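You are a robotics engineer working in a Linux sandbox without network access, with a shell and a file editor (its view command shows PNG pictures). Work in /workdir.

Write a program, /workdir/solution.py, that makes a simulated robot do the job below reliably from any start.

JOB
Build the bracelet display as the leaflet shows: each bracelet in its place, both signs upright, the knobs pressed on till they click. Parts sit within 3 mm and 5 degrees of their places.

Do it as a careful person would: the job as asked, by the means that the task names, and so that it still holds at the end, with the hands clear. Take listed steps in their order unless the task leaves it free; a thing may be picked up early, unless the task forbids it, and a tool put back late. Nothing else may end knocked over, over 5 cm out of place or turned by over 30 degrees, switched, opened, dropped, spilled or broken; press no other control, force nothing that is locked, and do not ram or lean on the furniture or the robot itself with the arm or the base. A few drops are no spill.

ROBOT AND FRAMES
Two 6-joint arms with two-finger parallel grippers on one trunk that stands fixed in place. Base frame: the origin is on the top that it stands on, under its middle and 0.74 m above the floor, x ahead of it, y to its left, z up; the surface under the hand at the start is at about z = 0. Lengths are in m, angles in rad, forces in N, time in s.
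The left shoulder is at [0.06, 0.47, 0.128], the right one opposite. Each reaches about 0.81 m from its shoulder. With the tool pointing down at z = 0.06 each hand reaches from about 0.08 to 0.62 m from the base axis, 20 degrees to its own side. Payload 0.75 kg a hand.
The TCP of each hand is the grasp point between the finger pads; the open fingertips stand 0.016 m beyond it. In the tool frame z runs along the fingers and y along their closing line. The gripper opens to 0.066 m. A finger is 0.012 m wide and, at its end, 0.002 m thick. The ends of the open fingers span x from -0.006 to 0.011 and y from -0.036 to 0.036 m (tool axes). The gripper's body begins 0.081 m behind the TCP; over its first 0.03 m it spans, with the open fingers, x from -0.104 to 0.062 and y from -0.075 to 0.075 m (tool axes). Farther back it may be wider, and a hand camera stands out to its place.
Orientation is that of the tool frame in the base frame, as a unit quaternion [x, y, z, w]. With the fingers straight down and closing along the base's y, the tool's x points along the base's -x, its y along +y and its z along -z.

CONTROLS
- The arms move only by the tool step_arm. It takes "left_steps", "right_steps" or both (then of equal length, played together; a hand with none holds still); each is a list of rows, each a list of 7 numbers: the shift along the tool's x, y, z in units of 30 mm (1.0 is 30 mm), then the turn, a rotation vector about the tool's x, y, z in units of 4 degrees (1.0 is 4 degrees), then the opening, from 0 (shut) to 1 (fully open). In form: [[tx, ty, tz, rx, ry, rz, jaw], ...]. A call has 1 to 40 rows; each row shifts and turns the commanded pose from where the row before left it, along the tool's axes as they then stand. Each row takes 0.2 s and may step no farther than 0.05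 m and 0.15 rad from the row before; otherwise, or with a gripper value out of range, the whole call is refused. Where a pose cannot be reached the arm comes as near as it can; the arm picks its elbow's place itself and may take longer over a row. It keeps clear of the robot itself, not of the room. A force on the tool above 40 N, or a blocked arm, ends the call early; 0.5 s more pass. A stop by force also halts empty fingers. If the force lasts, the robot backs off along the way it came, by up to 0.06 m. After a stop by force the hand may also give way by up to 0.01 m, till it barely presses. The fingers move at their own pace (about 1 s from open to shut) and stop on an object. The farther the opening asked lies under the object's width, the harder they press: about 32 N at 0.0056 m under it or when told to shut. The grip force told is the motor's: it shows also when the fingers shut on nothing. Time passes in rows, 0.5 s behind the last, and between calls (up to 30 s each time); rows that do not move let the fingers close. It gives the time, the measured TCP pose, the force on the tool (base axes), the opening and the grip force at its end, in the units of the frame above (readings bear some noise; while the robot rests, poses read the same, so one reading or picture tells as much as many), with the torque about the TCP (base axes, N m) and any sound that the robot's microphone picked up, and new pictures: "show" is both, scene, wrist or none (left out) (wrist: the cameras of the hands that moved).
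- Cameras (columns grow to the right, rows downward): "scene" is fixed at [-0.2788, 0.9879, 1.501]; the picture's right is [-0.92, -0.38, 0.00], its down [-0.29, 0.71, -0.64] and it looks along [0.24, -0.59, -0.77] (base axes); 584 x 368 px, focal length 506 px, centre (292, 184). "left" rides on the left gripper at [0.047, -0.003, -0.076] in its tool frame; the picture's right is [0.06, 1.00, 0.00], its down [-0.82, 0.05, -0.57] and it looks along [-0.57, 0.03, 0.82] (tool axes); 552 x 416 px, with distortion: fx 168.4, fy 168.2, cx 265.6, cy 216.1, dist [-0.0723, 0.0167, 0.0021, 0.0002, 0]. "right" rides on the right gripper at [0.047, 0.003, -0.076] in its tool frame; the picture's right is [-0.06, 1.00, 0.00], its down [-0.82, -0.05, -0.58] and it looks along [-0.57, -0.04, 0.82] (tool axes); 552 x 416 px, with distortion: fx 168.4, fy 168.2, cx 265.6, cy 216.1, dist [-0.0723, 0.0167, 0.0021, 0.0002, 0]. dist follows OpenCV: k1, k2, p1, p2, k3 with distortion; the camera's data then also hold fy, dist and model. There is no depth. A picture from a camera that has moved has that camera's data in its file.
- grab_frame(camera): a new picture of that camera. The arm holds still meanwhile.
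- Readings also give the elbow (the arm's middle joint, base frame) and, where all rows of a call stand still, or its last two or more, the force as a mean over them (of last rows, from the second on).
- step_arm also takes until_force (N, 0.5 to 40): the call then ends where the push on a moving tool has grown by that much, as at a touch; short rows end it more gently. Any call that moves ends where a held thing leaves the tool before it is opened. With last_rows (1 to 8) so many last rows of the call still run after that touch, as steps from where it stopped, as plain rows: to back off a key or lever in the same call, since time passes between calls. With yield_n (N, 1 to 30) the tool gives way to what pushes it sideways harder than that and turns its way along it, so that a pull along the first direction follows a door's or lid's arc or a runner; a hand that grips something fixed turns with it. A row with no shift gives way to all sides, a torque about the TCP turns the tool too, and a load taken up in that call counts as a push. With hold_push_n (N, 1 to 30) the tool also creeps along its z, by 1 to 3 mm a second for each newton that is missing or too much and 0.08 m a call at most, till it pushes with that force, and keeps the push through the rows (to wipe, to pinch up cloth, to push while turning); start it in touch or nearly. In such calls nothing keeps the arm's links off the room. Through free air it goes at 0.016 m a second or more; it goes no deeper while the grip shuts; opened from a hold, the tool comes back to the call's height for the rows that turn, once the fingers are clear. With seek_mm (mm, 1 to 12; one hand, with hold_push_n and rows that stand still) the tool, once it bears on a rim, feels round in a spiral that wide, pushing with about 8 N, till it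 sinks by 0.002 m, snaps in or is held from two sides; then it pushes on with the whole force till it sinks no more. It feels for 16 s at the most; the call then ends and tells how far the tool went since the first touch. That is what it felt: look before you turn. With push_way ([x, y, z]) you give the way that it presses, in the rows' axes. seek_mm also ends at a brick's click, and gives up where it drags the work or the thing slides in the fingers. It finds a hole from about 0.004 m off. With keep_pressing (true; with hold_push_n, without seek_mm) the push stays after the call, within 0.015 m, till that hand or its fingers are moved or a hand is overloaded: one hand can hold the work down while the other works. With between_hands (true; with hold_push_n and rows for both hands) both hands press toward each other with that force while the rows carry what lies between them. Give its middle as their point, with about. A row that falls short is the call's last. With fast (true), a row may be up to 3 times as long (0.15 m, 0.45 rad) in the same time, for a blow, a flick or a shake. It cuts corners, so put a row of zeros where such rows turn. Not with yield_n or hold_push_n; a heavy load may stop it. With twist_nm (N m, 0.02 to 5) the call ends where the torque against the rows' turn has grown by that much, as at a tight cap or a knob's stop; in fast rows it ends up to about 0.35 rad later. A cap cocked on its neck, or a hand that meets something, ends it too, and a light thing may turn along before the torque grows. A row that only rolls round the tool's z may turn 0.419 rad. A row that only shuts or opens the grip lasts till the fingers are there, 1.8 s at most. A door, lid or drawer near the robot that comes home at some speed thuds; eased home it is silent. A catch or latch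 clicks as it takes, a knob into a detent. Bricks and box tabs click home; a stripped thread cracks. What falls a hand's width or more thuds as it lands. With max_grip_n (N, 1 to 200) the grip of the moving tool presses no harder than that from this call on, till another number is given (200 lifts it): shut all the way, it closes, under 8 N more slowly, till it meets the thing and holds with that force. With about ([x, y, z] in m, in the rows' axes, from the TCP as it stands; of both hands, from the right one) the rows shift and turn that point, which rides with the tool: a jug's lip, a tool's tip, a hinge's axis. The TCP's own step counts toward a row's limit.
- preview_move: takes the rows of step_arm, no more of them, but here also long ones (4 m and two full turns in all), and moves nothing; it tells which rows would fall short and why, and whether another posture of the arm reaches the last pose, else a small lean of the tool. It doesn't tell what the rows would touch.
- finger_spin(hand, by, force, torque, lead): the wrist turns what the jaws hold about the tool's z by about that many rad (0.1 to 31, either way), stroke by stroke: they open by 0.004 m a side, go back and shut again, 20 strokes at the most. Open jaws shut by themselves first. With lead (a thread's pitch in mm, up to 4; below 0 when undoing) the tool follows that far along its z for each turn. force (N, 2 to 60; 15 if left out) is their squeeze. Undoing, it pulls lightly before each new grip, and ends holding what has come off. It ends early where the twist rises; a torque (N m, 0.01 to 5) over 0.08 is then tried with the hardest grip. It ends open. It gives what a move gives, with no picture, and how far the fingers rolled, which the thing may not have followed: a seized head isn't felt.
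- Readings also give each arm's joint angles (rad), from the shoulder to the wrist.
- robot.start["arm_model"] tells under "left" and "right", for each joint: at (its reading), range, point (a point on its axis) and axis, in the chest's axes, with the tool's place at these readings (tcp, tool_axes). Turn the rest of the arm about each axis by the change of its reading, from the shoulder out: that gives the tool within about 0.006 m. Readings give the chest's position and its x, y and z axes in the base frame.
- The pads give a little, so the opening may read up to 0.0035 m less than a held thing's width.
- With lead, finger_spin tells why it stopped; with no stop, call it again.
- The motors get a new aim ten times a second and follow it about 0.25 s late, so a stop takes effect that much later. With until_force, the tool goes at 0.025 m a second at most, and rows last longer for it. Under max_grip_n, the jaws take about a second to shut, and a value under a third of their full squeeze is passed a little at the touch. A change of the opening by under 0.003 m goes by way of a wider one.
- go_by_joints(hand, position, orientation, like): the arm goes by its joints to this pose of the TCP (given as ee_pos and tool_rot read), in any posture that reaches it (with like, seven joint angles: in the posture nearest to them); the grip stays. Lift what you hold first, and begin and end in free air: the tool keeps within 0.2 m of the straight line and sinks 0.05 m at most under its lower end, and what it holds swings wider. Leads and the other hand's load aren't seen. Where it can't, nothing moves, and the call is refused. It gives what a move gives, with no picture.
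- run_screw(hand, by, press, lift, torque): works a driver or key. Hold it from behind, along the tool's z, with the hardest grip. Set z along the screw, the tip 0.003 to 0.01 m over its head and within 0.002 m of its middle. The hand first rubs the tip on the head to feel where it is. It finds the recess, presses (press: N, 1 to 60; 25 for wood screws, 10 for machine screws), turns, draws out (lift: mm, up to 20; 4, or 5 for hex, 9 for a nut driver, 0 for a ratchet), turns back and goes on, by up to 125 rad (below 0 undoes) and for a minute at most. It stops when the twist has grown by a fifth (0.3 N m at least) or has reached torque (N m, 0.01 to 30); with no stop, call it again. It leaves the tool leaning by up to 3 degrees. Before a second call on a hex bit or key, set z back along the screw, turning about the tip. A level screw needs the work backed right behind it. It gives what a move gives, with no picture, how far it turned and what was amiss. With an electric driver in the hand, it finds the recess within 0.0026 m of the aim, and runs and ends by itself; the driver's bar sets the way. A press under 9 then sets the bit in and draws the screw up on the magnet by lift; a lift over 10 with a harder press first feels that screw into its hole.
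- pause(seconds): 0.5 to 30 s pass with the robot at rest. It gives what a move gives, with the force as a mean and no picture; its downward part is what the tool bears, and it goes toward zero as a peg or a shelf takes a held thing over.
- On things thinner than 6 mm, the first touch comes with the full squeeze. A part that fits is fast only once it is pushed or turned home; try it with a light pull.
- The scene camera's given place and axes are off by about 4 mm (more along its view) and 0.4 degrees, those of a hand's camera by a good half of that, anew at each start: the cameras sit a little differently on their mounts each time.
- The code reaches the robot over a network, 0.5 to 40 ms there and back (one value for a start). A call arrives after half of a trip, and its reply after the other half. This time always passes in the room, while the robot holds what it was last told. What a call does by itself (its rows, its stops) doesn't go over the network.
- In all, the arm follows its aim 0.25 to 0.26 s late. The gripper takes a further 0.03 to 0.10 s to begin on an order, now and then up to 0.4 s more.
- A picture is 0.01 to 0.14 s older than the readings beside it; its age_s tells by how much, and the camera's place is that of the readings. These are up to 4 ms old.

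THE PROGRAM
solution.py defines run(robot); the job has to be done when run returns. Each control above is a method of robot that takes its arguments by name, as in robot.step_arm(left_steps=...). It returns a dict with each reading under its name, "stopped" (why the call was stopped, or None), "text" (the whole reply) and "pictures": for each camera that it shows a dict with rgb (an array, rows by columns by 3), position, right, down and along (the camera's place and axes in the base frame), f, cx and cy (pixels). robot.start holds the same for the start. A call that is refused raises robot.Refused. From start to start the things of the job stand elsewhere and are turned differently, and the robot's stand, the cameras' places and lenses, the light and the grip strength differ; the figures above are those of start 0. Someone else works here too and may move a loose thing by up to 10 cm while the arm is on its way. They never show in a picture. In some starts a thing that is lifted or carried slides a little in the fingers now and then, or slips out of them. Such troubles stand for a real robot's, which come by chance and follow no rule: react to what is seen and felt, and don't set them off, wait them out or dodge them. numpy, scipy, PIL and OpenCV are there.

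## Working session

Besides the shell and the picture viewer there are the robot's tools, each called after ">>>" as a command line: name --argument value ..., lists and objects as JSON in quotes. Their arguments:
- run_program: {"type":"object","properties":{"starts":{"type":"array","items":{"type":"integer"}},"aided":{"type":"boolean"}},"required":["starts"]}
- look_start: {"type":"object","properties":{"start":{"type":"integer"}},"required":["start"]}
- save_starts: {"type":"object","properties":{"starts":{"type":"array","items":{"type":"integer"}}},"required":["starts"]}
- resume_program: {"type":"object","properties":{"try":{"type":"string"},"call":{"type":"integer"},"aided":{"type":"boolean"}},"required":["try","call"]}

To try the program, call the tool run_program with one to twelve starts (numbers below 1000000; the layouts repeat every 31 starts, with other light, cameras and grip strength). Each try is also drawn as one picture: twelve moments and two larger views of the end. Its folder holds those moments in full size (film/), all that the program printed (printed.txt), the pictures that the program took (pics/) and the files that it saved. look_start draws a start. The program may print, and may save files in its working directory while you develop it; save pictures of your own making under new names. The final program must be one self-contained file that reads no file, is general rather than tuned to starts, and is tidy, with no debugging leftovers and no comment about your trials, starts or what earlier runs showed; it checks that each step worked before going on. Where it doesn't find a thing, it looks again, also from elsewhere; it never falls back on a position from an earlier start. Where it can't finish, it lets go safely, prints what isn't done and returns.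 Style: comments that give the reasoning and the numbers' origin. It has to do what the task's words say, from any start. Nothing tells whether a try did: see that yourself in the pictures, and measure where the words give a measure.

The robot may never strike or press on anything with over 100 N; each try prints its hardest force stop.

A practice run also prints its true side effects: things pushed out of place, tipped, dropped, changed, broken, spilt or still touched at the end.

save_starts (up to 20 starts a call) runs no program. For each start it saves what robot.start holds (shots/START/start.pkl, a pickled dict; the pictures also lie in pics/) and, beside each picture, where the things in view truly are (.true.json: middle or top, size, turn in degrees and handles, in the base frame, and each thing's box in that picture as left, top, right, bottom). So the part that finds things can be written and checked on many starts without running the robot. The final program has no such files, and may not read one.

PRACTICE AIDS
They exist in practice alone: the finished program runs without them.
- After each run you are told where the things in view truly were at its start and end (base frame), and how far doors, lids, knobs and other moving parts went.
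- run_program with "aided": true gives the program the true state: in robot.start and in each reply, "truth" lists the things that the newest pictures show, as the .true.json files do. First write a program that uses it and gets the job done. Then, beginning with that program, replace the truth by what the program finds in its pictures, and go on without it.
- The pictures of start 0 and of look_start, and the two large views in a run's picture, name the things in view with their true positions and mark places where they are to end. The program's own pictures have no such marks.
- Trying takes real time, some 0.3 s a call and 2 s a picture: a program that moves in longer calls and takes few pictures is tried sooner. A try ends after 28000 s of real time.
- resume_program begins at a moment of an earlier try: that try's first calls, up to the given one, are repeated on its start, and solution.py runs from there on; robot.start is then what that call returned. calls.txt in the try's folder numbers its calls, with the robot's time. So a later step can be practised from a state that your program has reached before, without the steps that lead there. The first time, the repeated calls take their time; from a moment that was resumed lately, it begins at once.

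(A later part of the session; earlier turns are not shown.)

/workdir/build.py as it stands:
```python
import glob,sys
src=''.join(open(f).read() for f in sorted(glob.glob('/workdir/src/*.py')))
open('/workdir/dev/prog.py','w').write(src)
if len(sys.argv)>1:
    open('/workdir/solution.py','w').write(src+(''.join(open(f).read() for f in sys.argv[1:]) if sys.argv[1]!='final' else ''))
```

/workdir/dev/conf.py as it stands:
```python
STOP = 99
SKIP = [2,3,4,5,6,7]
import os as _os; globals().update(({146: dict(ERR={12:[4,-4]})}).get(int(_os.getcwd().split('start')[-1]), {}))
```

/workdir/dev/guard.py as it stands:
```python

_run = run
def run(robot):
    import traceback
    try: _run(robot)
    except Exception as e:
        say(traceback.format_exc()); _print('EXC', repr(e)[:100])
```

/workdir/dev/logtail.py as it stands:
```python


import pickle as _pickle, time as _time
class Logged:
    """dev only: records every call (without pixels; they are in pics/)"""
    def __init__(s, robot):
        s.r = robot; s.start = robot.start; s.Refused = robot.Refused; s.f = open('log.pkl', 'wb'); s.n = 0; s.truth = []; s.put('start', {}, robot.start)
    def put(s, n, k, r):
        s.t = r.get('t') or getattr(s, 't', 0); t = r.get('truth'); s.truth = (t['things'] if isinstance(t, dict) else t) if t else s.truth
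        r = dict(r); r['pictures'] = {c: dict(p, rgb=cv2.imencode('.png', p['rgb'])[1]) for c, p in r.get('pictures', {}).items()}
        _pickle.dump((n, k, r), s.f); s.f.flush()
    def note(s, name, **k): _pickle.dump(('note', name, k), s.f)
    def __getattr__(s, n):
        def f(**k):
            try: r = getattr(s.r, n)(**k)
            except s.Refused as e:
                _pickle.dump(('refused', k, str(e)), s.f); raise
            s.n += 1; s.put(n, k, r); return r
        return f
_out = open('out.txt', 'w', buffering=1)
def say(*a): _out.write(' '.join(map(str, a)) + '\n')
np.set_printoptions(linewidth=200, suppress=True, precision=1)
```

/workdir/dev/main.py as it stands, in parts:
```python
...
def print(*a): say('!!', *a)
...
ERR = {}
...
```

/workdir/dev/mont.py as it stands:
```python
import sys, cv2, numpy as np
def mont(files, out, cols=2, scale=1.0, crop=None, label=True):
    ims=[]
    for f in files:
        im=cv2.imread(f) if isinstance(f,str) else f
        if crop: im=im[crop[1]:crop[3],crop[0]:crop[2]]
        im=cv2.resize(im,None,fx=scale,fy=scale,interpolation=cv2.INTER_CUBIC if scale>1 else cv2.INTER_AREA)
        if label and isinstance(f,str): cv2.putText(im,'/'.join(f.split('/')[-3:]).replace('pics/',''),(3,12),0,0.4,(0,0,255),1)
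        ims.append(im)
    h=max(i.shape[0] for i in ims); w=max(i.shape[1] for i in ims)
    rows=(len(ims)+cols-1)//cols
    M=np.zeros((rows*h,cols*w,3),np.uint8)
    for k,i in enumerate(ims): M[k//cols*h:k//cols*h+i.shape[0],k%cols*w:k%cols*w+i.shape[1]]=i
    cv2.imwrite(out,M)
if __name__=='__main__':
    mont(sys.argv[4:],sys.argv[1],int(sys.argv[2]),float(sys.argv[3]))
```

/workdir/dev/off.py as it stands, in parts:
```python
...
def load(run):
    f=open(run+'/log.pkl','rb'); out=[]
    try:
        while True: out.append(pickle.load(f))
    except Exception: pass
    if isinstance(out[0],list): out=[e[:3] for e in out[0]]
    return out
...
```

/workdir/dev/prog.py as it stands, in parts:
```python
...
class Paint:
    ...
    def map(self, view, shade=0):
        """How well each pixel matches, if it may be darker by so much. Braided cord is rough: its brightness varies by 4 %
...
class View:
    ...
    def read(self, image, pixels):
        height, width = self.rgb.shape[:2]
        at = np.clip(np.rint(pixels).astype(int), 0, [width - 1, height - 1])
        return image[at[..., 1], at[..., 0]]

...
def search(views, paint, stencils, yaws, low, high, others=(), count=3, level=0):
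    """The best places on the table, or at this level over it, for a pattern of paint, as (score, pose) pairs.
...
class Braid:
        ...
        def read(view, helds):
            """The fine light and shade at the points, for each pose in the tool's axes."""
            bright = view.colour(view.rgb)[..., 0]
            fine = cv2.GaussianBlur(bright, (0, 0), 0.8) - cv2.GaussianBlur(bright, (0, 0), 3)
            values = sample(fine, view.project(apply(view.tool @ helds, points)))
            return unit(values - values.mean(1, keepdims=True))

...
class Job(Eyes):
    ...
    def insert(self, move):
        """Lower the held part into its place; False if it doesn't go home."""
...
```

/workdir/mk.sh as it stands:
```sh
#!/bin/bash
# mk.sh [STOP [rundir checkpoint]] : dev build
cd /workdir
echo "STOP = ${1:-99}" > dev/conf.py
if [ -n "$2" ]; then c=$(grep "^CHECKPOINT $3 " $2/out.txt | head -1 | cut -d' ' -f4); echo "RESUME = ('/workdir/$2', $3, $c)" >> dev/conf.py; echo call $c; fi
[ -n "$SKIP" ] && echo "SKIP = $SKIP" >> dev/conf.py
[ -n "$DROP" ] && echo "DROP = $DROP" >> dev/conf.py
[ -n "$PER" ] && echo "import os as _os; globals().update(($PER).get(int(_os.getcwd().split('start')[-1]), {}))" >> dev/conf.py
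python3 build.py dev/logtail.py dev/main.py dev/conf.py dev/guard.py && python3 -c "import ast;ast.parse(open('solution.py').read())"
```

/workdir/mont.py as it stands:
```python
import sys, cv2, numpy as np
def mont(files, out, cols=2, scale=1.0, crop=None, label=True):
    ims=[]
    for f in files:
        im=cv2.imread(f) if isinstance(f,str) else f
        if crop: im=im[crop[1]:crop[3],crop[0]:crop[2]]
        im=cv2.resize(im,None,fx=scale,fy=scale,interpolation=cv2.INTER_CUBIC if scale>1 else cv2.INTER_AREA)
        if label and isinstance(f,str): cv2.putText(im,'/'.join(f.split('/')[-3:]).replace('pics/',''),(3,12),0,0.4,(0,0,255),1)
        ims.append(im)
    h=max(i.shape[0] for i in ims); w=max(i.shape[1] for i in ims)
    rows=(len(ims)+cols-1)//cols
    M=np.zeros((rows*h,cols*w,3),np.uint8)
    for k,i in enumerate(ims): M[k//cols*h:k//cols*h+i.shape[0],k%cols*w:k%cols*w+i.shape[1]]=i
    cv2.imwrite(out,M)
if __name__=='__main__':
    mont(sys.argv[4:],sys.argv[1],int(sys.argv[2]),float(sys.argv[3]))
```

```bash
cd /workdir; SKIP='[2,3,4,5,6,7]' ./mk.sh; echo "ERR={11:[3,-3],12:[0,5,-5,2,-2]}" >> dev/conf.py; python3 build.py dev/logtail.py dev/main.py dev/conf.py dev/guard.py; tail -25 solution.py | head -8
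```

```text
        say('VERDICT', verdict(rb.truth))
def verdict(t):
    b = [x for x in t if x['name'] == 'display base']
    if not b: return 'no truth'
    B = flat(b[0]['centre'][0], b[0]['centre'][1], (b[0]['yaw'] + 90) * DEG); out = []
    for p in parts_in_order():
        G = B @ p.place; ts = [x for x in t if x['name'] == p.name]
```

>>> run_program --starts '[0,1,3,5,8,9,11,13,14,15]' --aided true

```text
start 0: the program ran to its end; ended at 1002 s after 890 calls; force stops 0; side effects: none; picture: runs/037_start0/film.png
truly, at the start (base frame, m): display base middle [0.36, -0.08, 0.022], turned -90.0 degrees; display roll middle [0.28, 0.149, 0.049], turned 65.0 degrees; display roll middle [0.48, -0.207, 0.049], turned -15.0 degrees; purple bracelet middle [0.018, -0.137, 0.009], turned -16.0 degrees; teal bracelet middle [0.471, 0.236, 0.009], turned -14.0 degrees; pink bracelet middle [0.482, -0.449, 0.009], turned 26.0 degrees; yellow bracelet middle [0.455, 0.115, 0.009], turned -117.0 degrees; white bracelet middle [0.174, 0.138, 0.009], turned -90.0 degrees; grey bracelet middle [0.36, -0.272, 0.009], turned 23.0 degrees; top bar middle [0.2, -0.119, 0.019], turned 149.0 degrees; header sign middle [0.211, -0.382, 0.035], turned -115.0 degrees; price sign middle [0.156, -0.357, 0.03], turned -115.0 degrees; brass knob middle [0.354, 0.223, 0.011], turned -119.0 degrees; brass knob middle [0.237, 0.022, 0.011], turned 61.0 degrees; bar rest middle [0.193, -0.1, 0.006], turned -78.0 degrees; hand crank middle [0.404, 0.32, 0.031], turned -180.0 degrees
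truly, at the end (base frame, m): display base middle [0.361, -0.078, 0.022], turned -90.0 degrees; display roll middle [0.375, -0.016, 0.071], turned 85.0 degrees; display roll middle [0.375, -0.14, 0.071], turned -11.0 degrees; purple bracelet middle [0.018, -0.137, 0.009], turned -16.0 degrees; teal bracelet middle [0.471, 0.236, 0.009], turned -14.0 degrees; pink bracelet middle [0.482, -0.449, 0.009], turned 26.0 degrees; yellow bracelet middle [0.455, 0.115, 0.009], turned -117.0 degrees; white bracelet middle [0.174, 0.138, 0.009], turned -90.0 degrees; grey bracelet middle [0.36, -0.272, 0.009], turned 23.0 degrees; top bar middle [0.375, -0.078, 0.11], turned 90.0 degrees; header sign middle [0.375, -0.077, 0.135], turned 90.0 degrees; price sign middle [0.317, -0.079, 0.042], turned 90.0 degrees; brass knob middle [0.375, -0.016, 0.121], turned -65.0 degrees; brass knob middle [0.375, -0.14, 0.121], turned 70.0 degrees; cover plate middle [0.26, 0.397, 0.013], turned -90.0 degrees; cord hook middle [0.39, 0.475, 0.029], turned -90.0 degrees

start 1: the program ran to its end; ended at 940 s after 853 calls; force stops 0; side effects: none; picture: runs/037_start1/film.png
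truly, at the start (base frame, m): display base middle [0.36, -0.08, 0.022], turned -90.0 degrees; display roll middle [0.331, 0.099, 0.049], turned -128.0 degrees; display roll middle [0.395, -0.488, 0.049], turned -115.0 degrees; purple bracelet middle [0.204, -0.208, 0.009], turned 177.0 degrees; teal bracelet middle [0.152, 0.125, 0.009], turned 76.0 degrees; pink bracelet middle [0.312, -0.274, 0.009], turned 80.0 degrees; yellow bracelet middle [0.363, 0.237, 0.009], turned -69.0 degrees; white bracelet middle [0.464, 0.107, 0.009], turned -1.0 degrees; grey bracelet middle [0.262, -0.474, 0.009], turned -71.0 degrees; top bar middle [0.162, -0.035, 0.02], turned 94.0 degrees; header sign middle [0.197, -0.332, 0.035], turned -113.0 degrees; price sign middle [0.142, -0.309, 0.03], turned -113.0 degrees; brass knob middle [0.522, 0.17, 0.011], turned 114.0 degrees; brass knob middle [0.468, 0.033, 0.011], turned 40.0 degrees; hand crank middle [0.404, 0.32, 0.031], turned -180.0 degrees; bar rest middle [0.196, -0.089, 0.006], turned -66.0 degrees
truly, at the end (base frame, m): display base middle [0.359, -0.078, 0.022], turned -89.0 degrees; display roll middle [0.371, -0.016, 0.071], turned -135.0 degrees; display roll middle [0.374, -0.14, 0.071], turned -113.0 degrees; purple bracelet middle [0.204, -0.208, 0.009], turned 177.0 degrees; teal bracelet middle [0.152, 0.125, 0.009], turned 76.0 degrees; pink bracelet middle [0.312, -0.274, 0.009], turned 80.0 degrees; yellow bracelet middle [0.363, 0.237, 0.009], turned -69.0 degrees; white bracelet middle [0.464, 0.107, 0.009], turned -1.0 degrees; grey bracelet middle [0.262, -0.474, 0.009], turned -71.0 degrees; top bar middle [0.372, -0.077, 0.11], turned -89.0 degrees; header sign middle [0.372, -0.077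, 0.135], turned 91.0 degrees; price sign middle [0.315, -0.08, 0.042], turned 91.0 degrees; brass knob middle [0.371, -0.016, 0.121], turned 41.0 degrees; brass knob middle [0.374, -0.14, 0.121], turned 59.0 degrees; cover plate middle [0.26, 0.397, 0.013], turned -90.0 degrees; cord hook middle [0.39, 0.475, 0.029], turned -90.0 degrees

start 3: the program ran to its end; ended at 741 s after 655 calls; force stops 0; side effects: none; picture: runs/037_start3/film.png
truly, at the start (base frame, m): display base middle [0.329, -0.088, 0.022], turned -84.0 degrees; display roll middle [0.222, 0.217, 0.049], turned -112.0 degrees; display roll middle [0.396, -0.26, 0.049], turned -112.0 degrees; purple bracelet middle [0.332, -0.434, 0.009], turned -174.0 degrees; teal bracelet middle [0.078, 0.119, 0.009], turned -17.0 degrees; pink bracelet middle [0.052, -0.219, 0.009], turned -169.0 degrees; yellow bracelet middle [0.422, 0.236, 0.009], turned 167.0 degrees; white bracelet middle [0.184, 0.094, 0.009], turned -127.0 degrees; grey bracelet middle [0.21, -0.285, 0.009], turned 164.0 degrees; top bar middle [0.153, -0.136, 0.022], turned -169.0 degrees; header sign middle [0.24, -0.398, 0.035], turned -66.0 degrees; price sign middle [0.185, -0.423, 0.03], turned -66.0 degrees; brass knob middle [0.1, 0.024, 0.011], turned -13.0 degrees; brass knob middle [0.143, 0.004, 0.011], turned 83.0 degrees; leaflet middle [0.581, -0.116, 0.133], turned -89.0 degrees; bar rest middle [0.164, -0.091, 0.006], turned -92.0 degrees
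truly, at the end (base frame, m): display base middle [0.329, -0.087, 0.022], turned -83.0 degrees; display roll middle [0.335, -0.024, 0.071], turned -82.0 degrees; display roll middle [0.349, -0.147, 0.071], turned -110.0 degrees; purple bracelet middle [0.332, -0.434, 0.009], turned -174.0 degrees; teal bracelet middle [0.078, 0.119, 0.009], turned -17.0 degrees; pink bracelet middle [0.052, -0.219, 0.009], turned -169.0 degrees; yellow bracelet middle [0.422, 0.236, 0.009], turned 167.0 degrees; white bracelet middle [0.184, 0.094, 0.009], turned -127.0 degrees; grey bracelet middle [0.21, -0.285, 0.009], turned 164.0 degrees; top bar middle [0.343, -0.085, 0.11], turned -83.0 degrees; header sign middle [0.343, -0.085, 0.135], turned 97.0 degrees; price sign middle [0.285, -0.092, 0.042], turned 97.0 degrees; brass knob middle [0.335, -0.024, 0.121], turned -83.0 degrees; brass knob middle [0.349, -0.147, 0.121], turned 91.0 degrees; cord hook middle [0.34, 0.475, 0.029], turned -90.0 degrees; cord hook middle [0.34, 0.425, 0.029], turned -90.0 degrees

start 5: the program ran to its end; ended at 684 s after 587 calls; force stops 0; side effects: none; picture: runs/037_start5/film.png
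truly, at the start (base frame, m): display base middle [0.299, -0.08, 0.022], turned -92.0 degrees; display roll middle [0.491, 0.248, 0.049], turned 133.0 degrees; display roll middle [0.416, -0.113, 0.049], turned 60.0 degrees; purple bracelet middle [0.031, -0.245, 0.009], turned 112.0 degrees; teal bracelet middle [0.162, -0.195, 0.009], turned -133.0 degrees; pink bracelet middle [0.35, -0.329, 0.009], turned -142.0 degrees; yellow bracelet middle [0.386, 0.15, 0.009], turned 24.0 degrees; white bracelet middle [0.137, 0.075, 0.009], turned 112.0 degrees; grey bracelet middle [0.382, -0.463, 0.009], turned -118.0 degrees; top bar middle [0.111, 0.211, 0.01], turned 41.0 degrees; header sign middle [0.233, -0.344, 0.035], turned -99.0 degrees; price sign middle [0.174, -0.335, 0.03], turned -99.0 degrees; brass knob middle [0.081, -0.01, 0.011], turned -74.0 degrees; brass knob middle [0.409, -0.045, 0.011], turned 46.0 degrees; hand crank middle [0.354, 0.32, 0.031], turned -180.0 degrees; leaflet middle [0.58, -0.066, 0.133], turned -92.0 degrees
truly, at the end (base frame, m): display base middle [0.298, -0.08, 0.022], turned -92.0 degrees; display roll middle [0.315, -0.019, 0.071], turned 52.0 degrees; display roll middle [0.31, -0.143, 0.071], turned 59.0 degrees; purple bracelet middle [0.031, -0.245, 0.009], turned 112.0 degrees; teal bracelet middle [0.162, -0.195, 0.009], turned -133.0 degrees; pink bracelet middle [0.35, -0.329, 0.009], turned -142.0 degrees; yellow bracelet middle [0.386, 0.15, 0.009], turned 24.0 degrees; white bracelet middle [0.137, 0.075, 0.009], turned 112.0 degrees; grey bracelet middle [0.382, -0.463, 0.009], turned -118.0 degrees; top bar middle [0.312, -0.08, 0.11], turned -92.0 degrees; header sign middle [0.312, -0.08, 0.135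], turned 88.0 degrees; price sign middle [0.254, -0.079, 0.042], turned 88.0 degrees; brass knob middle [0.315, -0.019, 0.121], turned -141.0 degrees; brass knob middle [0.31, -0.143, 0.121], turned 40.0 degrees; cover plate middle [0.21, 0.397, 0.013], turned -90.0 degrees; cord hook middle [0.34, 0.375, 0.029], turned -90.0 degrees

start 8: the program ran to its end; ended at 796 s after 691 calls; force stops 0; side effects: none; picture: runs/037_start8/film.png
truly, at the start (base frame, m): display base middle [0.402, -0.116, 0.022], turned -112.0 degrees; display roll middle [0.357, 0.2, 0.049], turned -88.0 degrees; display roll middle [0.04, -0.311, 0.049], turned -103.0 degrees; purple bracelet middle [0.111, -0.165, 0.009], turned 67.0 degrees; teal bracelet middle [0.108, 0.062, 0.009], turned -84.0 degrees; pink bracelet middle [0.548, -0.337, 0.009], turned 33.0 degrees; yellow bracelet middle [0.338, 0.095, 0.009], turned -166.0 degrees; white bracelet middle [0.231, 0.087, 0.009], turned 56.0 degrees; grey bracelet middle [0.329, -0.363, 0.009], turned 162.0 degrees; top bar middle [0.181, -0.056, 0.017], turned -174.0 degrees; header sign middle [0.211, -0.289, 0.035], turned -89.0 degrees; price sign middle [0.151, -0.29, 0.03], turned -89.0 degrees; brass knob middle [0.387, 0.273, 0.011], turned 82.0 degrees; brass knob middle [0.127, 0.134, 0.011], turned 70.0 degrees; hand crank middle [0.404, 0.32, 0.031], turned -180.0 degrees; bar rest middle [0.21, -0.08, 0.006], turned -90.0 degrees
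truly, at the end (base frame, m): display base middle [0.402, -0.116, 0.022], turned -112.0 degrees; display roll middle [0.438, -0.064, 0.071], turned -51.0 degrees; display roll middle [0.393, -0.179, 0.071], turned -92.0 degrees; purple bracelet middle [0.111, -0.165, 0.009], turned 67.0 degrees; teal bracelet middle [0.108, 0.062, 0.009], turned -84.0 degrees; pink bracelet middle [0.548, -0.337, 0.009], turned 33.0 degrees; yellow bracelet middle [0.338, 0.095, 0.009], turned -166.0 degrees; white bracelet middle [0.231, 0.087, 0.009], turned 56.0 degrees; grey bracelet middle [0.329, -0.363, 0.009], turned 162.0 degrees; top bar middle [0.415, -0.121, 0.11], turned -112.0 degrees; header sign middle [0.415, -0.12, 0.135], turned 68.0 degrees; price sign middle [0.362, -0.099, 0.042], turned 68.0 degrees; brass knob middle [0.438, -0.064, 0.121], turned -33.0 degrees; brass knob middle [0.393, -0.179, 0.121], turned 53.0 degrees; cover plate middle [0.26, 0.397, 0.013], turned -90.0 degrees; cord hook middle [0.39, 0.475, 0.029], turned -90.0 degrees

start 9: the program ran to its end; ended at 851 s after 764 calls; force stops 0; side effects: none; picture: runs/037_start9/film.png
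truly, at the start (base frame, m): display base middle [0.354, -0.078, 0.022], turned -90.0 degrees; display roll middle [0.469, -0.035, 0.049], turned -99.0 degrees; display roll middle [0.354, -0.29, 0.049], turned -13.0 degrees; purple bracelet middle [0.064, -0.234, 0.009], turned 154.0 degrees; teal bracelet middle [0.156, 0.083, 0.009], turned -148.0 degrees; pink bracelet middle [0.473, -0.182, 0.009], turned -88.0 degrees; yellow bracelet middle [0.02, 0.143, 0.009], turned 149.0 degrees; white bracelet middle [0.299, 0.179, 0.009], turned -116.0 degrees; grey bracelet middle [0.193, -0.447, 0.009], turned 105.0 degrees; top bar middle [0.185, -0.119, 0.017], turned 158.0 degrees; header sign middle [0.262, -0.264, 0.035], turned -101.0 degrees; price sign middle [0.203, -0.253, 0.03], turned -101.0 degrees; brass knob middle [0.426, 0.123, 0.011], turned -74.0 degrees; brass knob middle [0.414, 0.243, 0.011], turned -84.0 degrees; sign holder middle [0.232, -0.258, 0.01], turned -101.0 degrees; hand crank middle [0.404, 0.32, 0.031], turned -180.0 degrees
truly, at the end (base frame, m): display base middle [0.353, -0.079, 0.022], turned -89.0 degrees; display roll middle [0.366, -0.016, 0.071], turned -83.0 degrees; display roll middle [0.367, -0.14, 0.071], turned -16.0 degrees; purple bracelet middle [0.064, -0.234, 0.009], turned 154.0 degrees; teal bracelet middle [0.156, 0.083, 0.009], turned -148.0 degrees; pink bracelet middle [0.473, -0.182, 0.009], turned -88.0 degrees; yellow bracelet middle [0.02, 0.143, 0.009], turned 149.0 degrees; white bracelet middle [0.299, 0.179, 0.009], turned -116.0 degrees; grey bracelet middle [0.193, -0.447, 0.009], turned 105.0 degrees; top bar middle [0.366, -0.078, 0.11], turned 91.0 degrees; header sign middle [0.366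, -0.078, 0.135], turned 91.0 degrees; price sign middle [0.308, -0.08, 0.042], turned 91.0 degrees; brass knob middle [0.367, -0.14, 0.121], turned -78.0 degrees; brass knob middle [0.366, -0.016, 0.121], turned 127.0 degrees; cover plate middle [0.26, 0.397, 0.013], turned -90.0 degrees; cord hook middle [0.39, 0.475, 0.029], turned -90.0 degrees

start 11: the program ran to its end; ended at 732 s after 638 calls; force stops 0; side effects: none; picture: runs/037_start11/film.png
truly, at the start (base frame, m): display base middle [0.36, -0.13, 0.022], turned -90.0 degrees; display roll middle [0.464, -0.139, 0.049], turned -11.0 degrees; display roll middle [0.328, -0.32, 0.049], turned -158.0 degrees; purple bracelet middle [0.14, -0.248, 0.009], turned 109.0 degrees; teal bracelet middle [0.385, 0.147, 0.009], turned 125.0 degrees; pink bracelet middle [0.403, -0.319, 0.009], turned 93.0 degrees; yellow bracelet middle [0.257, 0.059, 0.009], turned 34.0 degrees; white bracelet middle [0.081, -0.131, 0.009], turned -169.0 degrees; grey bracelet middle [0.393, -0.462, 0.009], turned 151.0 degrees; top bar middle [0.21, -0.13, 0.022], turned -90.0 degrees; header sign middle [0.244, -0.402, 0.035], turned -100.0 degrees; price sign middle [0.185, -0.392, 0.03], turned -100.0 degrees; brass knob middle [0.461, 0.006, 0.011], turned -18.0 degrees; brass knob middle [0.268, -0.051, 0.011], turned 6.0 degrees; bar rest middle [0.21, -0.13, 0.006], turned -90.0 degrees; hand crank middle [0.404, 0.27, 0.031], turned -180.0 degrees
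truly, at the end (base frame, m): display base middle [0.36, -0.13, 0.022], turned -90.0 degrees; display roll middle [0.373, -0.068, 0.071], turned -14.0 degrees; display roll middle [0.374, -0.192, 0.071], turned -165.0 degrees; purple bracelet middle [0.14, -0.248, 0.009], turned 109.0 degrees; teal bracelet middle [0.385, 0.147, 0.009], turned 125.0 degrees; pink bracelet middle [0.403, -0.319, 0.009], turned 93.0 degrees; yellow bracelet middle [0.257, 0.059, 0.009], turned 34.0 degrees; white bracelet middle [0.081, -0.131, 0.009], turned -169.0 degrees; grey bracelet middle [0.393, -0.462, 0.009], turned 151.0 degrees; top bar middle [0.373, -0.129, 0.11], turned -90.0 degrees; header sign middle [0.373, -0.13, 0.135], turned 90.0 degrees; price sign middle [0.316, -0.13, 0.042], turned 90.0 degrees; brass knob middle [0.373, -0.068, 0.121], turned -17.0 degrees; brass knob middle [0.374, -0.192, 0.121], turned 32.0 degrees; sign holder middle [0.214, -0.397, 0.01], turned -101.0 degrees; cord hook middle [0.39, 0.425, 0.029], turned -90.0 degrees

start 13: the program ran to its end; ended at 970 s after 797 calls; force stops 0; side effects: none; picture: runs/037_start13/film.png
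truly, at the start (base frame, m): display base middle [0.376, -0.083, 0.022], turned -90.0 degrees; display roll middle [0.156, 0.245, 0.049], turned 173.0 degrees; display roll middle [0.451, -0.396, 0.049], turned 126.0 degrees; purple bracelet middle [0.06, -0.249, 0.009], turned 1.0 degrees; teal bracelet middle [0.138, 0.058, 0.009], turned -118.0 degrees; pink bracelet middle [0.449, -0.267, 0.009], turned 178.0 degrees; yellow bracelet middle [0.427, 0.12, 0.009], turned -4.0 degrees; white bracelet middle [0.312, 0.115, 0.009], turned 26.0 degrees; grey bracelet middle [0.325, -0.267, 0.009], turned 31.0 degrees; top bar middle [0.121, -0.108, 0.01], turned -120.0 degrees; header sign middle [0.259, -0.375, 0.035], turned -70.0 degrees; price sign middle [0.203, -0.396, 0.03], turned -70.0 degrees; brass knob middle [0.427, 0.254, 0.011], turned 4.0 degrees; brass knob middle [0.276, 0.217, 0.011], turned -139.0 degrees; bar rest middle [0.188, -0.153, 0.006], turned -61.0 degrees; sign holder middle [0.231, -0.386, 0.01], turned -70.0 degrees
truly, at the end (base frame, m): display base middle [0.375, -0.083, 0.022], turned -90.0 degrees; display roll middle [0.39, -0.02, 0.071], turned -167.0 degrees; display roll middle [0.389, -0.144, 0.071], turned 126.0 degrees; purple bracelet middle [0.06, -0.249, 0.009], turned 1.0 degrees; teal bracelet middle [0.138, 0.058, 0.009], turned -118.0 degrees; pink bracelet middle [0.449, -0.267, 0.009], turned 178.0 degrees; yellow bracelet middle [0.427, 0.12, 0.009], turned -4.0 degrees; white bracelet middle [0.312, 0.115, 0.009], turned 26.0 degrees; grey bracelet middle [0.325, -0.267, 0.009], turned 31.0 degrees; top bar middle [0.389, -0.082, 0.11], turned 90.0 degrees; header sign middle [0.389, -0.081, 0.135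], turned 90.0 degrees; price sign middle [0.331, -0.082, 0.042], turned 90.0 degrees; brass knob middle [0.39, -0.02, 0.121], turned -140.0 degrees; brass knob middle [0.389, -0.144, 0.121], turned -135.0 degrees; cover plate middle [0.26, 0.397, 0.013], turned -90.0 degrees; sign holder middle [0.231, -0.386, 0.01], turned -70.0 degrees

start 14: the program ran to its end; ended at 705 s after 643 calls; force stops 0; side effects: none; picture: runs/037_start14/film.png
truly, at the start (base frame, m): display base middle [0.336, -0.084, 0.022], turned -94.0 degrees; display roll middle [0.466, 0.105, 0.049], turned 95.0 degrees; display roll middle [0.46, -0.048, 0.049], turned 171.0 degrees; purple bracelet middle [0.104, -0.207, 0.009], turned -97.0 degrees; teal bracelet middle [0.205, 0.018, 0.009], turned 26.0 degrees; pink bracelet middle [0.445, -0.265, 0.009], turned 121.0 degrees; yellow bracelet middle [0.36, 0.17, 0.009], turned 177.0 degrees; white bracelet middle [0.576, 0.199, 0.009], turned -44.0 degrees; grey bracelet middle [0.409, -0.435, 0.009], turned -159.0 degrees; top bar middle [0.195, -0.147, 0.022], turned -91.0 degrees; header sign middle [0.34, -0.313, 0.035], turned -114.0 degrees; price sign middle [0.285, -0.288, 0.03], turned -114.0 degrees; brass knob middle [0.124, -0.037, 0.011], turned 134.0 degrees; brass knob middle [0.405, 0.092, 0.011], turned 158.0 degrees; sign holder middle [0.312, -0.3, 0.01], turned -114.0 degrees; hand crank middle [0.404, 0.32, 0.031], turned -180.0 degrees
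truly, at the end (base frame, m): display base middle [0.336, -0.084, 0.022], turned -94.0 degrees; display roll middle [0.354, -0.023, 0.071], turned 83.0 degrees; display roll middle [0.345, -0.147, 0.071], turned 179.0 degrees; purple bracelet middle [0.104, -0.207, 0.009], turned -97.0 degrees; teal bracelet middle [0.205, 0.018, 0.009], turned 26.0 degrees; pink bracelet middle [0.445, -0.265, 0.009], turned 121.0 degrees; yellow bracelet middle [0.36, 0.17, 0.009], turned 177.0 degrees; white bracelet middle [0.576, 0.199, 0.009], turned -44.0 degrees; grey bracelet middle [0.409, -0.435, 0.009], turned -159.0 degrees; top bar middle [0.35, -0.084, 0.11], turned 86.0 degrees; header sign middle [0.35, -0.084, 0.135], turned 86.0 degrees; price sign middle [0.292, -0.081, 0.042], turned 86.0 degrees; brass knob middle [0.345, -0.147, 0.121], turned 130.0 degrees; brass knob middle [0.354, -0.023, 0.121], turned 155.0 degrees; cover plate middle [0.26, 0.397, 0.013], turned -90.0 degrees; cord hook middle [0.39, 0.475, 0.029], turned -90.0 degrees

start 15: the program ran to its end; ended at 795 s after 694 calls; force stops 0; side effects: none; picture: runs/037_start15/film.png
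truly, at the start (base frame, m): display base middle [0.336, -0.08, 0.022], turned -86.0 degrees; display roll middle [0.09, 0.094, 0.049], turned 143.0 degrees; display roll middle [0.481, -0.104, 0.049], turned -152.0 degrees; purple bracelet middle [0.203, -0.253, 0.009], turned 48.0 degrees; teal bracelet middle [0.131, 0.278, 0.009], turned 113.0 degrees; pink bracelet middle [0.475, -0.2, 0.009], turned 101.0 degrees; yellow bracelet middle [0.295, 0.193, 0.009], turned 27.0 degrees; white bracelet middle [0.478, 0.184, 0.009], turned 169.0 degrees; grey bracelet middle [0.354, -0.341, 0.009], turned 101.0 degrees; top bar middle [0.172, 0.007, 0.022], turned 100.0 degrees; header sign middle [0.241, -0.365, 0.035], turned -84.0 degrees; price sign middle [0.181, -0.371, 0.03], turned -84.0 degrees; brass knob middle [0.38, 0.196, 0.011], turned -83.0 degrees; brass knob middle [0.44, 0.012, 0.011], turned -142.0 degrees; bar rest middle [0.196, -0.024, 0.006], turned -77.0 degrees; hand crank middle [0.404, 0.32, 0.031], turned -180.0 degrees
truly, at the end (base frame, m): display base middle [0.336, -0.08, 0.022], turned -86.0 degrees; display roll middle [0.346, -0.017, 0.071], turned 139.0 degrees; display roll middle [0.354, -0.141, 0.071], turned -156.0 degrees; purple bracelet middle [0.203, -0.253, 0.009], turned 48.0 degrees; teal bracelet middle [0.131, 0.278, 0.009], turned 113.0 degrees; pink bracelet middle [0.475, -0.2, 0.009], turned 101.0 degrees; yellow bracelet middle [0.295, 0.193, 0.009], turned 27.0 degrees; white bracelet middle [0.478, 0.184, 0.009], turned 169.0 degrees; grey bracelet middle [0.354, -0.341, 0.009], turned 101.0 degrees; top bar middle [0.35, -0.079, 0.11], turned -87.0 degrees; header sign middle [0.35, -0.08, 0.135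], turned 93.0 degrees; price sign middle [0.292, -0.084, 0.042], turned 94.0 degrees; brass knob middle [0.346, -0.017, 0.121], turned -42.0 degrees; brass knob middle [0.354, -0.141, 0.121], turned -136.0 degrees; cover plate middle [0.26, 0.397, 0.013], turned -90.0 degrees; sign holder middle [0.214, -0.368, 0.01], turned -83.0 degrees
```

```bash
cd /workdir; cat > dev/t90.py <<'E'
import sys,re,glob
for r in sys.argv[1:]:
    L=open(r+'/out.txt').read().split('CHECKPOINT 11')[1].split('\n'); out=[]; sup=[]
    for i,l in enumerate(L):
        if l.startswith('price') or l.startswith('header'): out.append(l[0].upper()+l.split()[3][1]+('r' if 'relay' in l else ''))
        elif l.startswith('!! ERR'): out.append('|'+l[7:])
        elif l.startswith('!! RESULT'): out.append('='+' '.join(l.split()[2:5:2])[:22]+' ||')
        elif l.startswith('!! Not'): pass
        elif l.startswith('!!'): out.append('<'+l[3:45]+'>')
        elif l.startswith(' slant'):
            a,b=map(float,l.split()[1::2]); t=re.search(r't(\d+)$',L[i+1]); out.append('s%.0f'%(a+b)+('t'+t[1] if t else ''))
            k=i+1; s=[]
            while L[k].startswith(' look'): s.append(float(L[k].split()[1])); k+=1
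            sup.append(max(s+[0]))
    print(r[-7:],*out,'minsup',min(sup))
E
python3 dev/t90.py runs/037*
```

```text
_start0 P1r P0 s-0 s-0 |3 P0 s-1 |-3 P0 s-0 =0.5/0/0/0 344.1/-100/- || H0 s1 |0 H0 s6t5 H0 s5t5 s0 |5 H0 s1 |-5 H0 <it doesn't go into its place> H0 s6t7 s1 |2 H0 s6t5 H0 s5t5 s0 |-2 H0 s0 =1.1/0/0/0 1.0/0/0/0 || minsup 0.67
_start1 P1r P0 s0 s0 |3 P0 s-7t8 P0 s-7t8 s-0 |-3 P0 s-0 =0.5/0/0/0 308.4/-100/- || H0 s1 |0 H0 s0 |5 H0 s-6t5 H0 s-6t5 s-6t5 H0 s-6t5 s-0 |-5 H0 s5t5 H0 s5t5 s0 |2 H0 s0 |-2 H0 s0 =1.3/0/0/0 1.3/0/0/0 || minsup 0.89
start11 P0 <price sign: it isn't in the fingers> P0 s0 <price sign: it isn't where it was> P0 s2 <price sign: it isn't in the fingers> <find sign holder [218.4 -395.5 -0.9] T[1.7> P0 s-0 |3 P0 s-0 |-3 P0 s-0 =0.5/0/0/0 302.4/-100/- || H0 s1 |0 H0 s0 |5 H0 s0t6 H0 s0t6 |-5 H0 s0 |2 H0 s-0t7 |-2 H0 s0 =0.5/0/0/0 1.0/0/0/0 || minsup 0.28
start13 P0 s-7t7 P0 s-8t7 s-7t7 P0 s-8t7 s-1 |3 P0 s-2 |-3 P0 s5t8 P0 s6t8 s-8t7 P0 s-8t7 s-2 P0 s0 =1.1/0/0/0 321.0/-100/2 || H0 s0 |0 H0 s0 |5 H0 s-6t6 H0 s-7t6 s-4t5 H0 s-5t5 s-5t5 H0 s-5t5 s0 |-5 H0 s6t5 H0 s5t5 s0 |2 H0 s-0 |-2 H0 s1 =1.1/0/0/0 2.0/0/0/0 || minsup 0.58
start14 P0 s0 |3 P0 s-8t8 P0 s-8t8 s-1 |-3 P0 s6t7 P0 s6t7 s-0 =0.4/0/0/0 228.3/-100/- || H0 s-0 |0 H0 s1 |5 H0 s-0 |-5 H0 s0 |2 H0 s0t7 |-2 H0 s-0 =0.4/0/0/0 1.0/0/0/0 || minsup 0.65
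start15 P0 s-2 |3 P0 s-8t8 P0 s-8t8 s-3 P0 s-0 |-3 P0 s-1 =1.0/0/0/0 305.3/-100/2 || H0 s0 |0 H0 s0 |5 H0 s-6t6 H0 s-7t6 s-6t5 H0 s-6t5 s1 |-5 H0 s0 |2 H0 s-0t5 H0 s0t5 |-2 H0 s-0 =1.0/0/0/0 1.0/0/-1/0 || minsup 0.65
_start3 P0 s0 |3 P0 s-7t8 P0 s-7t8 s-1 |-3 P0 s5t7 P0 s6t7 s-1 =1.4/0/0/0 327.9/-100/1 || H0 s0 |0 H0 s0 |5 H0 s0 |-5 H0 s1 |2 H0 s1 |-2 H0 s1 =0.5/0/0/0 0.3/0/0/0 || minsup 0.77
_start5 P0 s0 |3 P0 s-8t8 P0 s-9t8 s-1 |-3 P0 s0 =0.7/0/0/0 275.4/-100/- || H0 s0t4 H0 s0t4 s1 |0 H0 s1 |5 H0 s1 |-5 H0 s-0 |2 H0 s1 |-2 H0 s0 =0.7/0/0/0 0.5/0/0/0 || minsup 0.76
_start8 P0 s0 |3 P0 s-7t7 P0 s-7t7 s0 |-3 P0 s5t7 P0 s6t7 s0 =0.4/0/0/0 264.7/-100/2 || H0 s0 |0 H0 s-0 |5 H0 s0 |-5 H0 s5t5 H0 s5t5 s-0 |2 H0 s0 |-2 H0 s0 =1.3/0/0/0 1.2/0/0/0 || minsup 0.88
_start9 P0 s-2 P0 s0 |3 P0 s-8t8 P0 s-7t8 s0 |-3 P0 s0 =0.5/0/0/0 212.9/-100/- || H0 s-0 |0 H0 s-0 |5 H0 s0 |-5 H0 s5t5 H0 s5t5 s0 |2 H0 s-5t5 H0 s-6t5 s0 |-2 H0 s0 =0.6/0/0/0 1.3/0/0/0 || minsup 0.65
```

```bash
cd /workdir; for s in 11 14 15 5; do echo == $s; sed -n '/CHECKPOINT 12/,$p' runs/037_start$s/out.txt | grep -B5 -A1 'slant' | grep -B6 'look.*t[4-7]$' | grep 'feel\|release\|look\|held' | cut -c1-110 | head -9; done; echo; sed -n '/CHECKPOINT 11/,/ERR/p' runs/037_start11/out.txt | cut -c1-110 | head -22; grep -h '^ release' <(for s in 0 1 3 5 8 9 11 13 14 15; do sed -n '/CHECKPOINT 12/,$p' runs/037_start$s/out.txt; done) | tr -d '[]' | awk '{printf "%s,%s,%s ",$2,$3,$4}'
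```

```text
== 11
 held#83 0.88  [-0.1 1.0 0.3][-1.0 -0.0 -0.3] T[-2.2 -0.0 2.7]y-0t1
 feel 11 5 4 o4 o4 o4 o1
 release [5.0 3.9 1.3]
 look#86 0.91 [0.5 1.0 -0.2][-0.0 -4.8 0.0] T[-0.7 0.7 -0.6]y0t6
 look#88 0.82 [-1.4 0.2 -0.3][0.0 -0.1 -0.3] T[-0.9 0.7 0.5]y0t6
 held#99 0.93  [0.1 -0.1 -0.1][0.1 0.0 0.1] T[0.3 -0.1 1.0]y-0t1
 feel 8 3
 release [2.7 4.3 2.3]
 look#102 0.64 [0.3 0.8 -0.0][-0.0 0.1 -0.1] T[-3.1 0.5 -0.7]y-0t7
== 14
 held#117 0.93  [0.3 0.3 -1.3][-0.2 -0.1 0.0] T[-2.0 1.2 0.0]y0t1
 feel 8 2
 release [1.5 2.5 2.0]
 look#120 0.65 [-0.5 -0.5 0.0][-0.0 0.0 0.2] T[-3.1 1.9 -0.9]y-0t7
== 15
 feel 9 4 4 o4 o4 o4 o3
 release [-0.2 8.1 3.4]
 look#101 0.52 [0.1 -0.0 -0.2][-0.0 -0.0 0.5] T[-0.7 10.7 -0.9]y-2t6
 look#102 0.58 [-0.1 3.0 0.0][-0.0 -0.0 0.5] T[-0.3 3.7 -1.1]y-1t6
 look#103 0.83 [-0.0 1.9 -0.2][-0.0 -0.1 0.6] T[-0.1 0.8 -0.9]y-2t6
 look#105 0.86 [0.1 0.2 -0.4][-0.0 -0.1 0.1] T[0.9 1.0 -0.7]y-2t6
 look#107 0.55 [0.0 2.0 0.3][0.0 -0.0 0.1] T[1.5 -8.8 -1.4]y-2t6
 held#109 0.84 w1.8 [0.6 0.1 0.2][-0.3 -0.1 -0.1] T[-0.9 0.4 -0.6]y-0t6
 release [0.6 5.7 6.1]
== 5
 held#76 0.82  [0.3 0.0 2.4][-0.2 0.2 -0.2] T[0.0 -0.3 0.9]y-0t1
 feel 5 3
 release [-1.2 5.1 0.9]
 look#79 0.76 [-0.4 -0.4 0.1][0.2 3.8 -0.2] T[-0.3 0.5 0.6]y0t4
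 look#81 0.82 [0.2 1.9 -0.1][0.2 3.9 0.3] T[-1.5 0.3 0.6]y-0t4

CHECKPOINT 11 call 224 t 275.1 cpu 11
price c224 r g0 y90 l-36 $3.5 
 look#37 0.87 [2.5 -1.0 -2.1][-0.0 0.1 -0.0] T[-2.6 1.1 1.3]y-0
 last#38 0.63 [-0.4 0.0 -0.0][0.0 0.0 0.2]
!! price sign: it isn't in the fingers
price c245 r g0 y90 l-12 $0.1 
 base#39 0.88/0.87 [0.7 -0.4 0.2]
 slant 0.0 of 0.3
 look#40 0.28 [-0.9 -2.2 0.5][0.0 -0.0 0.3] T[-127.1 -261.2 -11.9]y-10
!! price sign: it isn't where it was
price c253 r g0 y90 l-12 $0.1 
 slant 1.5 of 0.3
 look#41 0.56 [1.7 -2.9 -0.0][0.0 0.0 0.1] T[-188.2 -260.8 -100.1]y-10
 base#42 0.84 [-0.0 0.5 -0.2]
!! price sign: it isn't in the fingers
!! find sign holder [218.4 -395.5 -0.9] T[1.7 0.7 0.2]y-0
price c286 r g0 y90 l-24 $4.5 
 look#43 0.97 [-0.1 0.2 1.7][-0.1 0.0 -0.0] T[1.2 0.3 -2.1]y-0
 last#44 0.88 [-0.3 0.8 -0.1][-0.0 -0.0 0.1]
 held#45 0.99 w49.0 [1.2 -0.0 0.5][0.0 -0.2 -0.0]
 held#46 0.88  [-0.1 0.0 0.2][0.0 0.0 -0.0]
 held#47 0.99  [-0.1 0.0 -0.3][-0.1 -0.1 0.1] T[-0.0 1.1 -1.1]y0
-0.4,4.0,2.6 1.3,2.7,2.9 1.7,3.4,3.7 -0.4,4.1,3.4 1.3,1.5,11.2 1.1,0.2,2.5 2.0,2.0,4.2 0.8,2.0,3.8 0.9,4.4,3.4 0.5,5.7,1.8 0.7,3.6,1.5 -0.3,8.3,7.2 0.9,2.1,3.3 -1.0,-2.4,4.1 2.1,1.6,2.3 -0.2,2.0,2.8 2.5,6.8,1.9 0.4,4.4,0.6 3.3,6.5,3.8 1.1,6.2,2.8 6.5,4.7,1.0 0.4,4.4,2.2 0.8,4.2,0.9 0.2,3.7,1.4 -1.2,5.1,0.9 1.4,4.9,0.9 1.9,5.0,3.5 3.7,5.2,0.8 3.1,2.0,2.7 1.9,5.8,3.8 1.1,4.6,3.6 3.3,1.3,3.9 2.1,5.3,1.9 3.0,2.3,2.7 0.8,2.0,2.4 2.1,4.4,2.5 3.0,3.6,2.2 1.6,3.9,1.1 1.5,3.2,1.6 2.2,3.5,1.5 2.1,3.6,0.6 1.8,-2.4,5.3 1.1,0.9,2.8 -0.2,4.5,5.0 0.2,0.2,4.4 1.1,2.5,1.5 2.0,5.3,3.1 0.3,3.4,3.3 5.0,3.9,1.3 1.8,0.2,3.0 2.7,4.3,2.3 1.5,2.6,3.4 0.8,5.0,2.7 1.3,5.4,2.5 1.0,10.5,3.7 -0.8,6.7,4.2 -0.3,3.6,3.2 -0.4,-3.0,3.3 0.6,1.2,2.3 -1.1,2.3,2.7 1.7,3.5,0.3 2.9,4.1,1.3 1.8,2.2,0.8 -0.7,2.9,0.8 4.3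,4.5,0.4 1.1,2.4,4.1 1.5,2.5,2.0 2.9,1.3,2.6 1.8,2.3,2.2 2.0,2.9,4.8 -0.2,8.1,3.4 0.6,5.7,6.1 1.1,-0.3,5.0 1.2,2.3,1.7 2.4,1.7,0.2 0.6,2.6,0.1 
```

```bash
cd /workdir; cat dev/t47.py | head -20; python3 - <<'E'
import sys; sys.path.insert(0,'dev')
from off import *
log=load('runs/037_start11'); n=0
for e in log:
    if e[0] in('note','refused'):
        if e[0]=='note' and 236<n<246: print('note',e[2]['k'])
        continue
    if 234<n<246 and e[0]!='grab_frame':
        r=e[2]; t=r.get('truth'); t=(t['things'] if isinstance(t,dict) else t) or []
        print(n,e[0],len(e[1].get('right_steps',[])),np.array(r['right_ee_pos'])*1e3,r['right_grip_width'],r['right_contact_force'],r['stopped'],[(x['centre'],x['tilt']) for x in t if x['name']=='price sign'])
    n+=1
E
```

```text
from off import *
ims=[]
for spec in sys.argv[3:]:
    run,ks=spec.split(':'); C=cases(glob.glob('runs/%s*'%run)[0])
    for k in ks.split(','):
        n,V=C[int(k)]; T=things(n); t=[x for x in T if x.name==n['thing']][0]
        for v in V:
            im=draw(v,[(t.faces,n['pose'])],int(sys.argv[2]),(200,200) if isinstance(t,Sign) else (130,130) if isinstance(t,Bracelet) else (80,80)); im=cv2.resize(im,(300,300),interpolation=cv2.INTER_AREA); cv2.putText(im,k,(5,20),0,.6,(0,0,255),2); ims.append(im)
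mont(ims,'tmp/a.png',int(sys.argv[1]),1)
235 step_arm 1 [ 201.  -397.7   69.3] 0.0618 [4.4, 1.1, -4.4] None [([0.185, -0.392, 0.03], 0)]
note 38
237 step_arm 5 [ 201.4 -397.8   40.9] 0.0618 [3.1, 0.2, 6.3] None [([0.185, -0.392, 0.03], 0)]
238 step_arm 1 [ 200.3 -396.9   41.1] 0.0618 [1.5, 0.1, -2.8] None [([0.185, -0.392, 0.03], 0)]
239 step_arm 1 [ 200.  -397.8   41.3] 0.0618 [1.6, 1.8, -1.6] None [([0.185, -0.392, 0.03], 0)]
240 step_arm 1 [ 200.6 -397.3   40.8] 0.0618 [0.7, 0.5, -1.7] None [([0.185, -0.392, 0.03], 0)]
241 step_arm 1 [ 201.1 -396.9   40.6] 0.0569 [1.8, -0.1, 0.3] None [([0.185, -0.392, 0.03], 0)]
242 step_arm 1 [ 201.2 -396.9   40.5] 0.0619 [5.6, 1.4, -3.5] None [([0.185, -0.392, 0.03], 0)]
243 step_arm 3 [ 201.6 -397.3   79.5] 0.0619 [-1.1, -0.9, -8.5] None [([0.185, -0.392, 0.03], 0)]
244 step_arm 3 [ 201.4 -398.1  118. ] 0.0619 [-0.1, 0.2, -7.9] None [([0.185, -0.392, 0.03], 0)]
245 step_arm 3 [ 200.1 -399.1  156.6] 0.0619 [0.4, 0.2, -8.3] None [([0.185, -0.392, 0.03], 0)]
```

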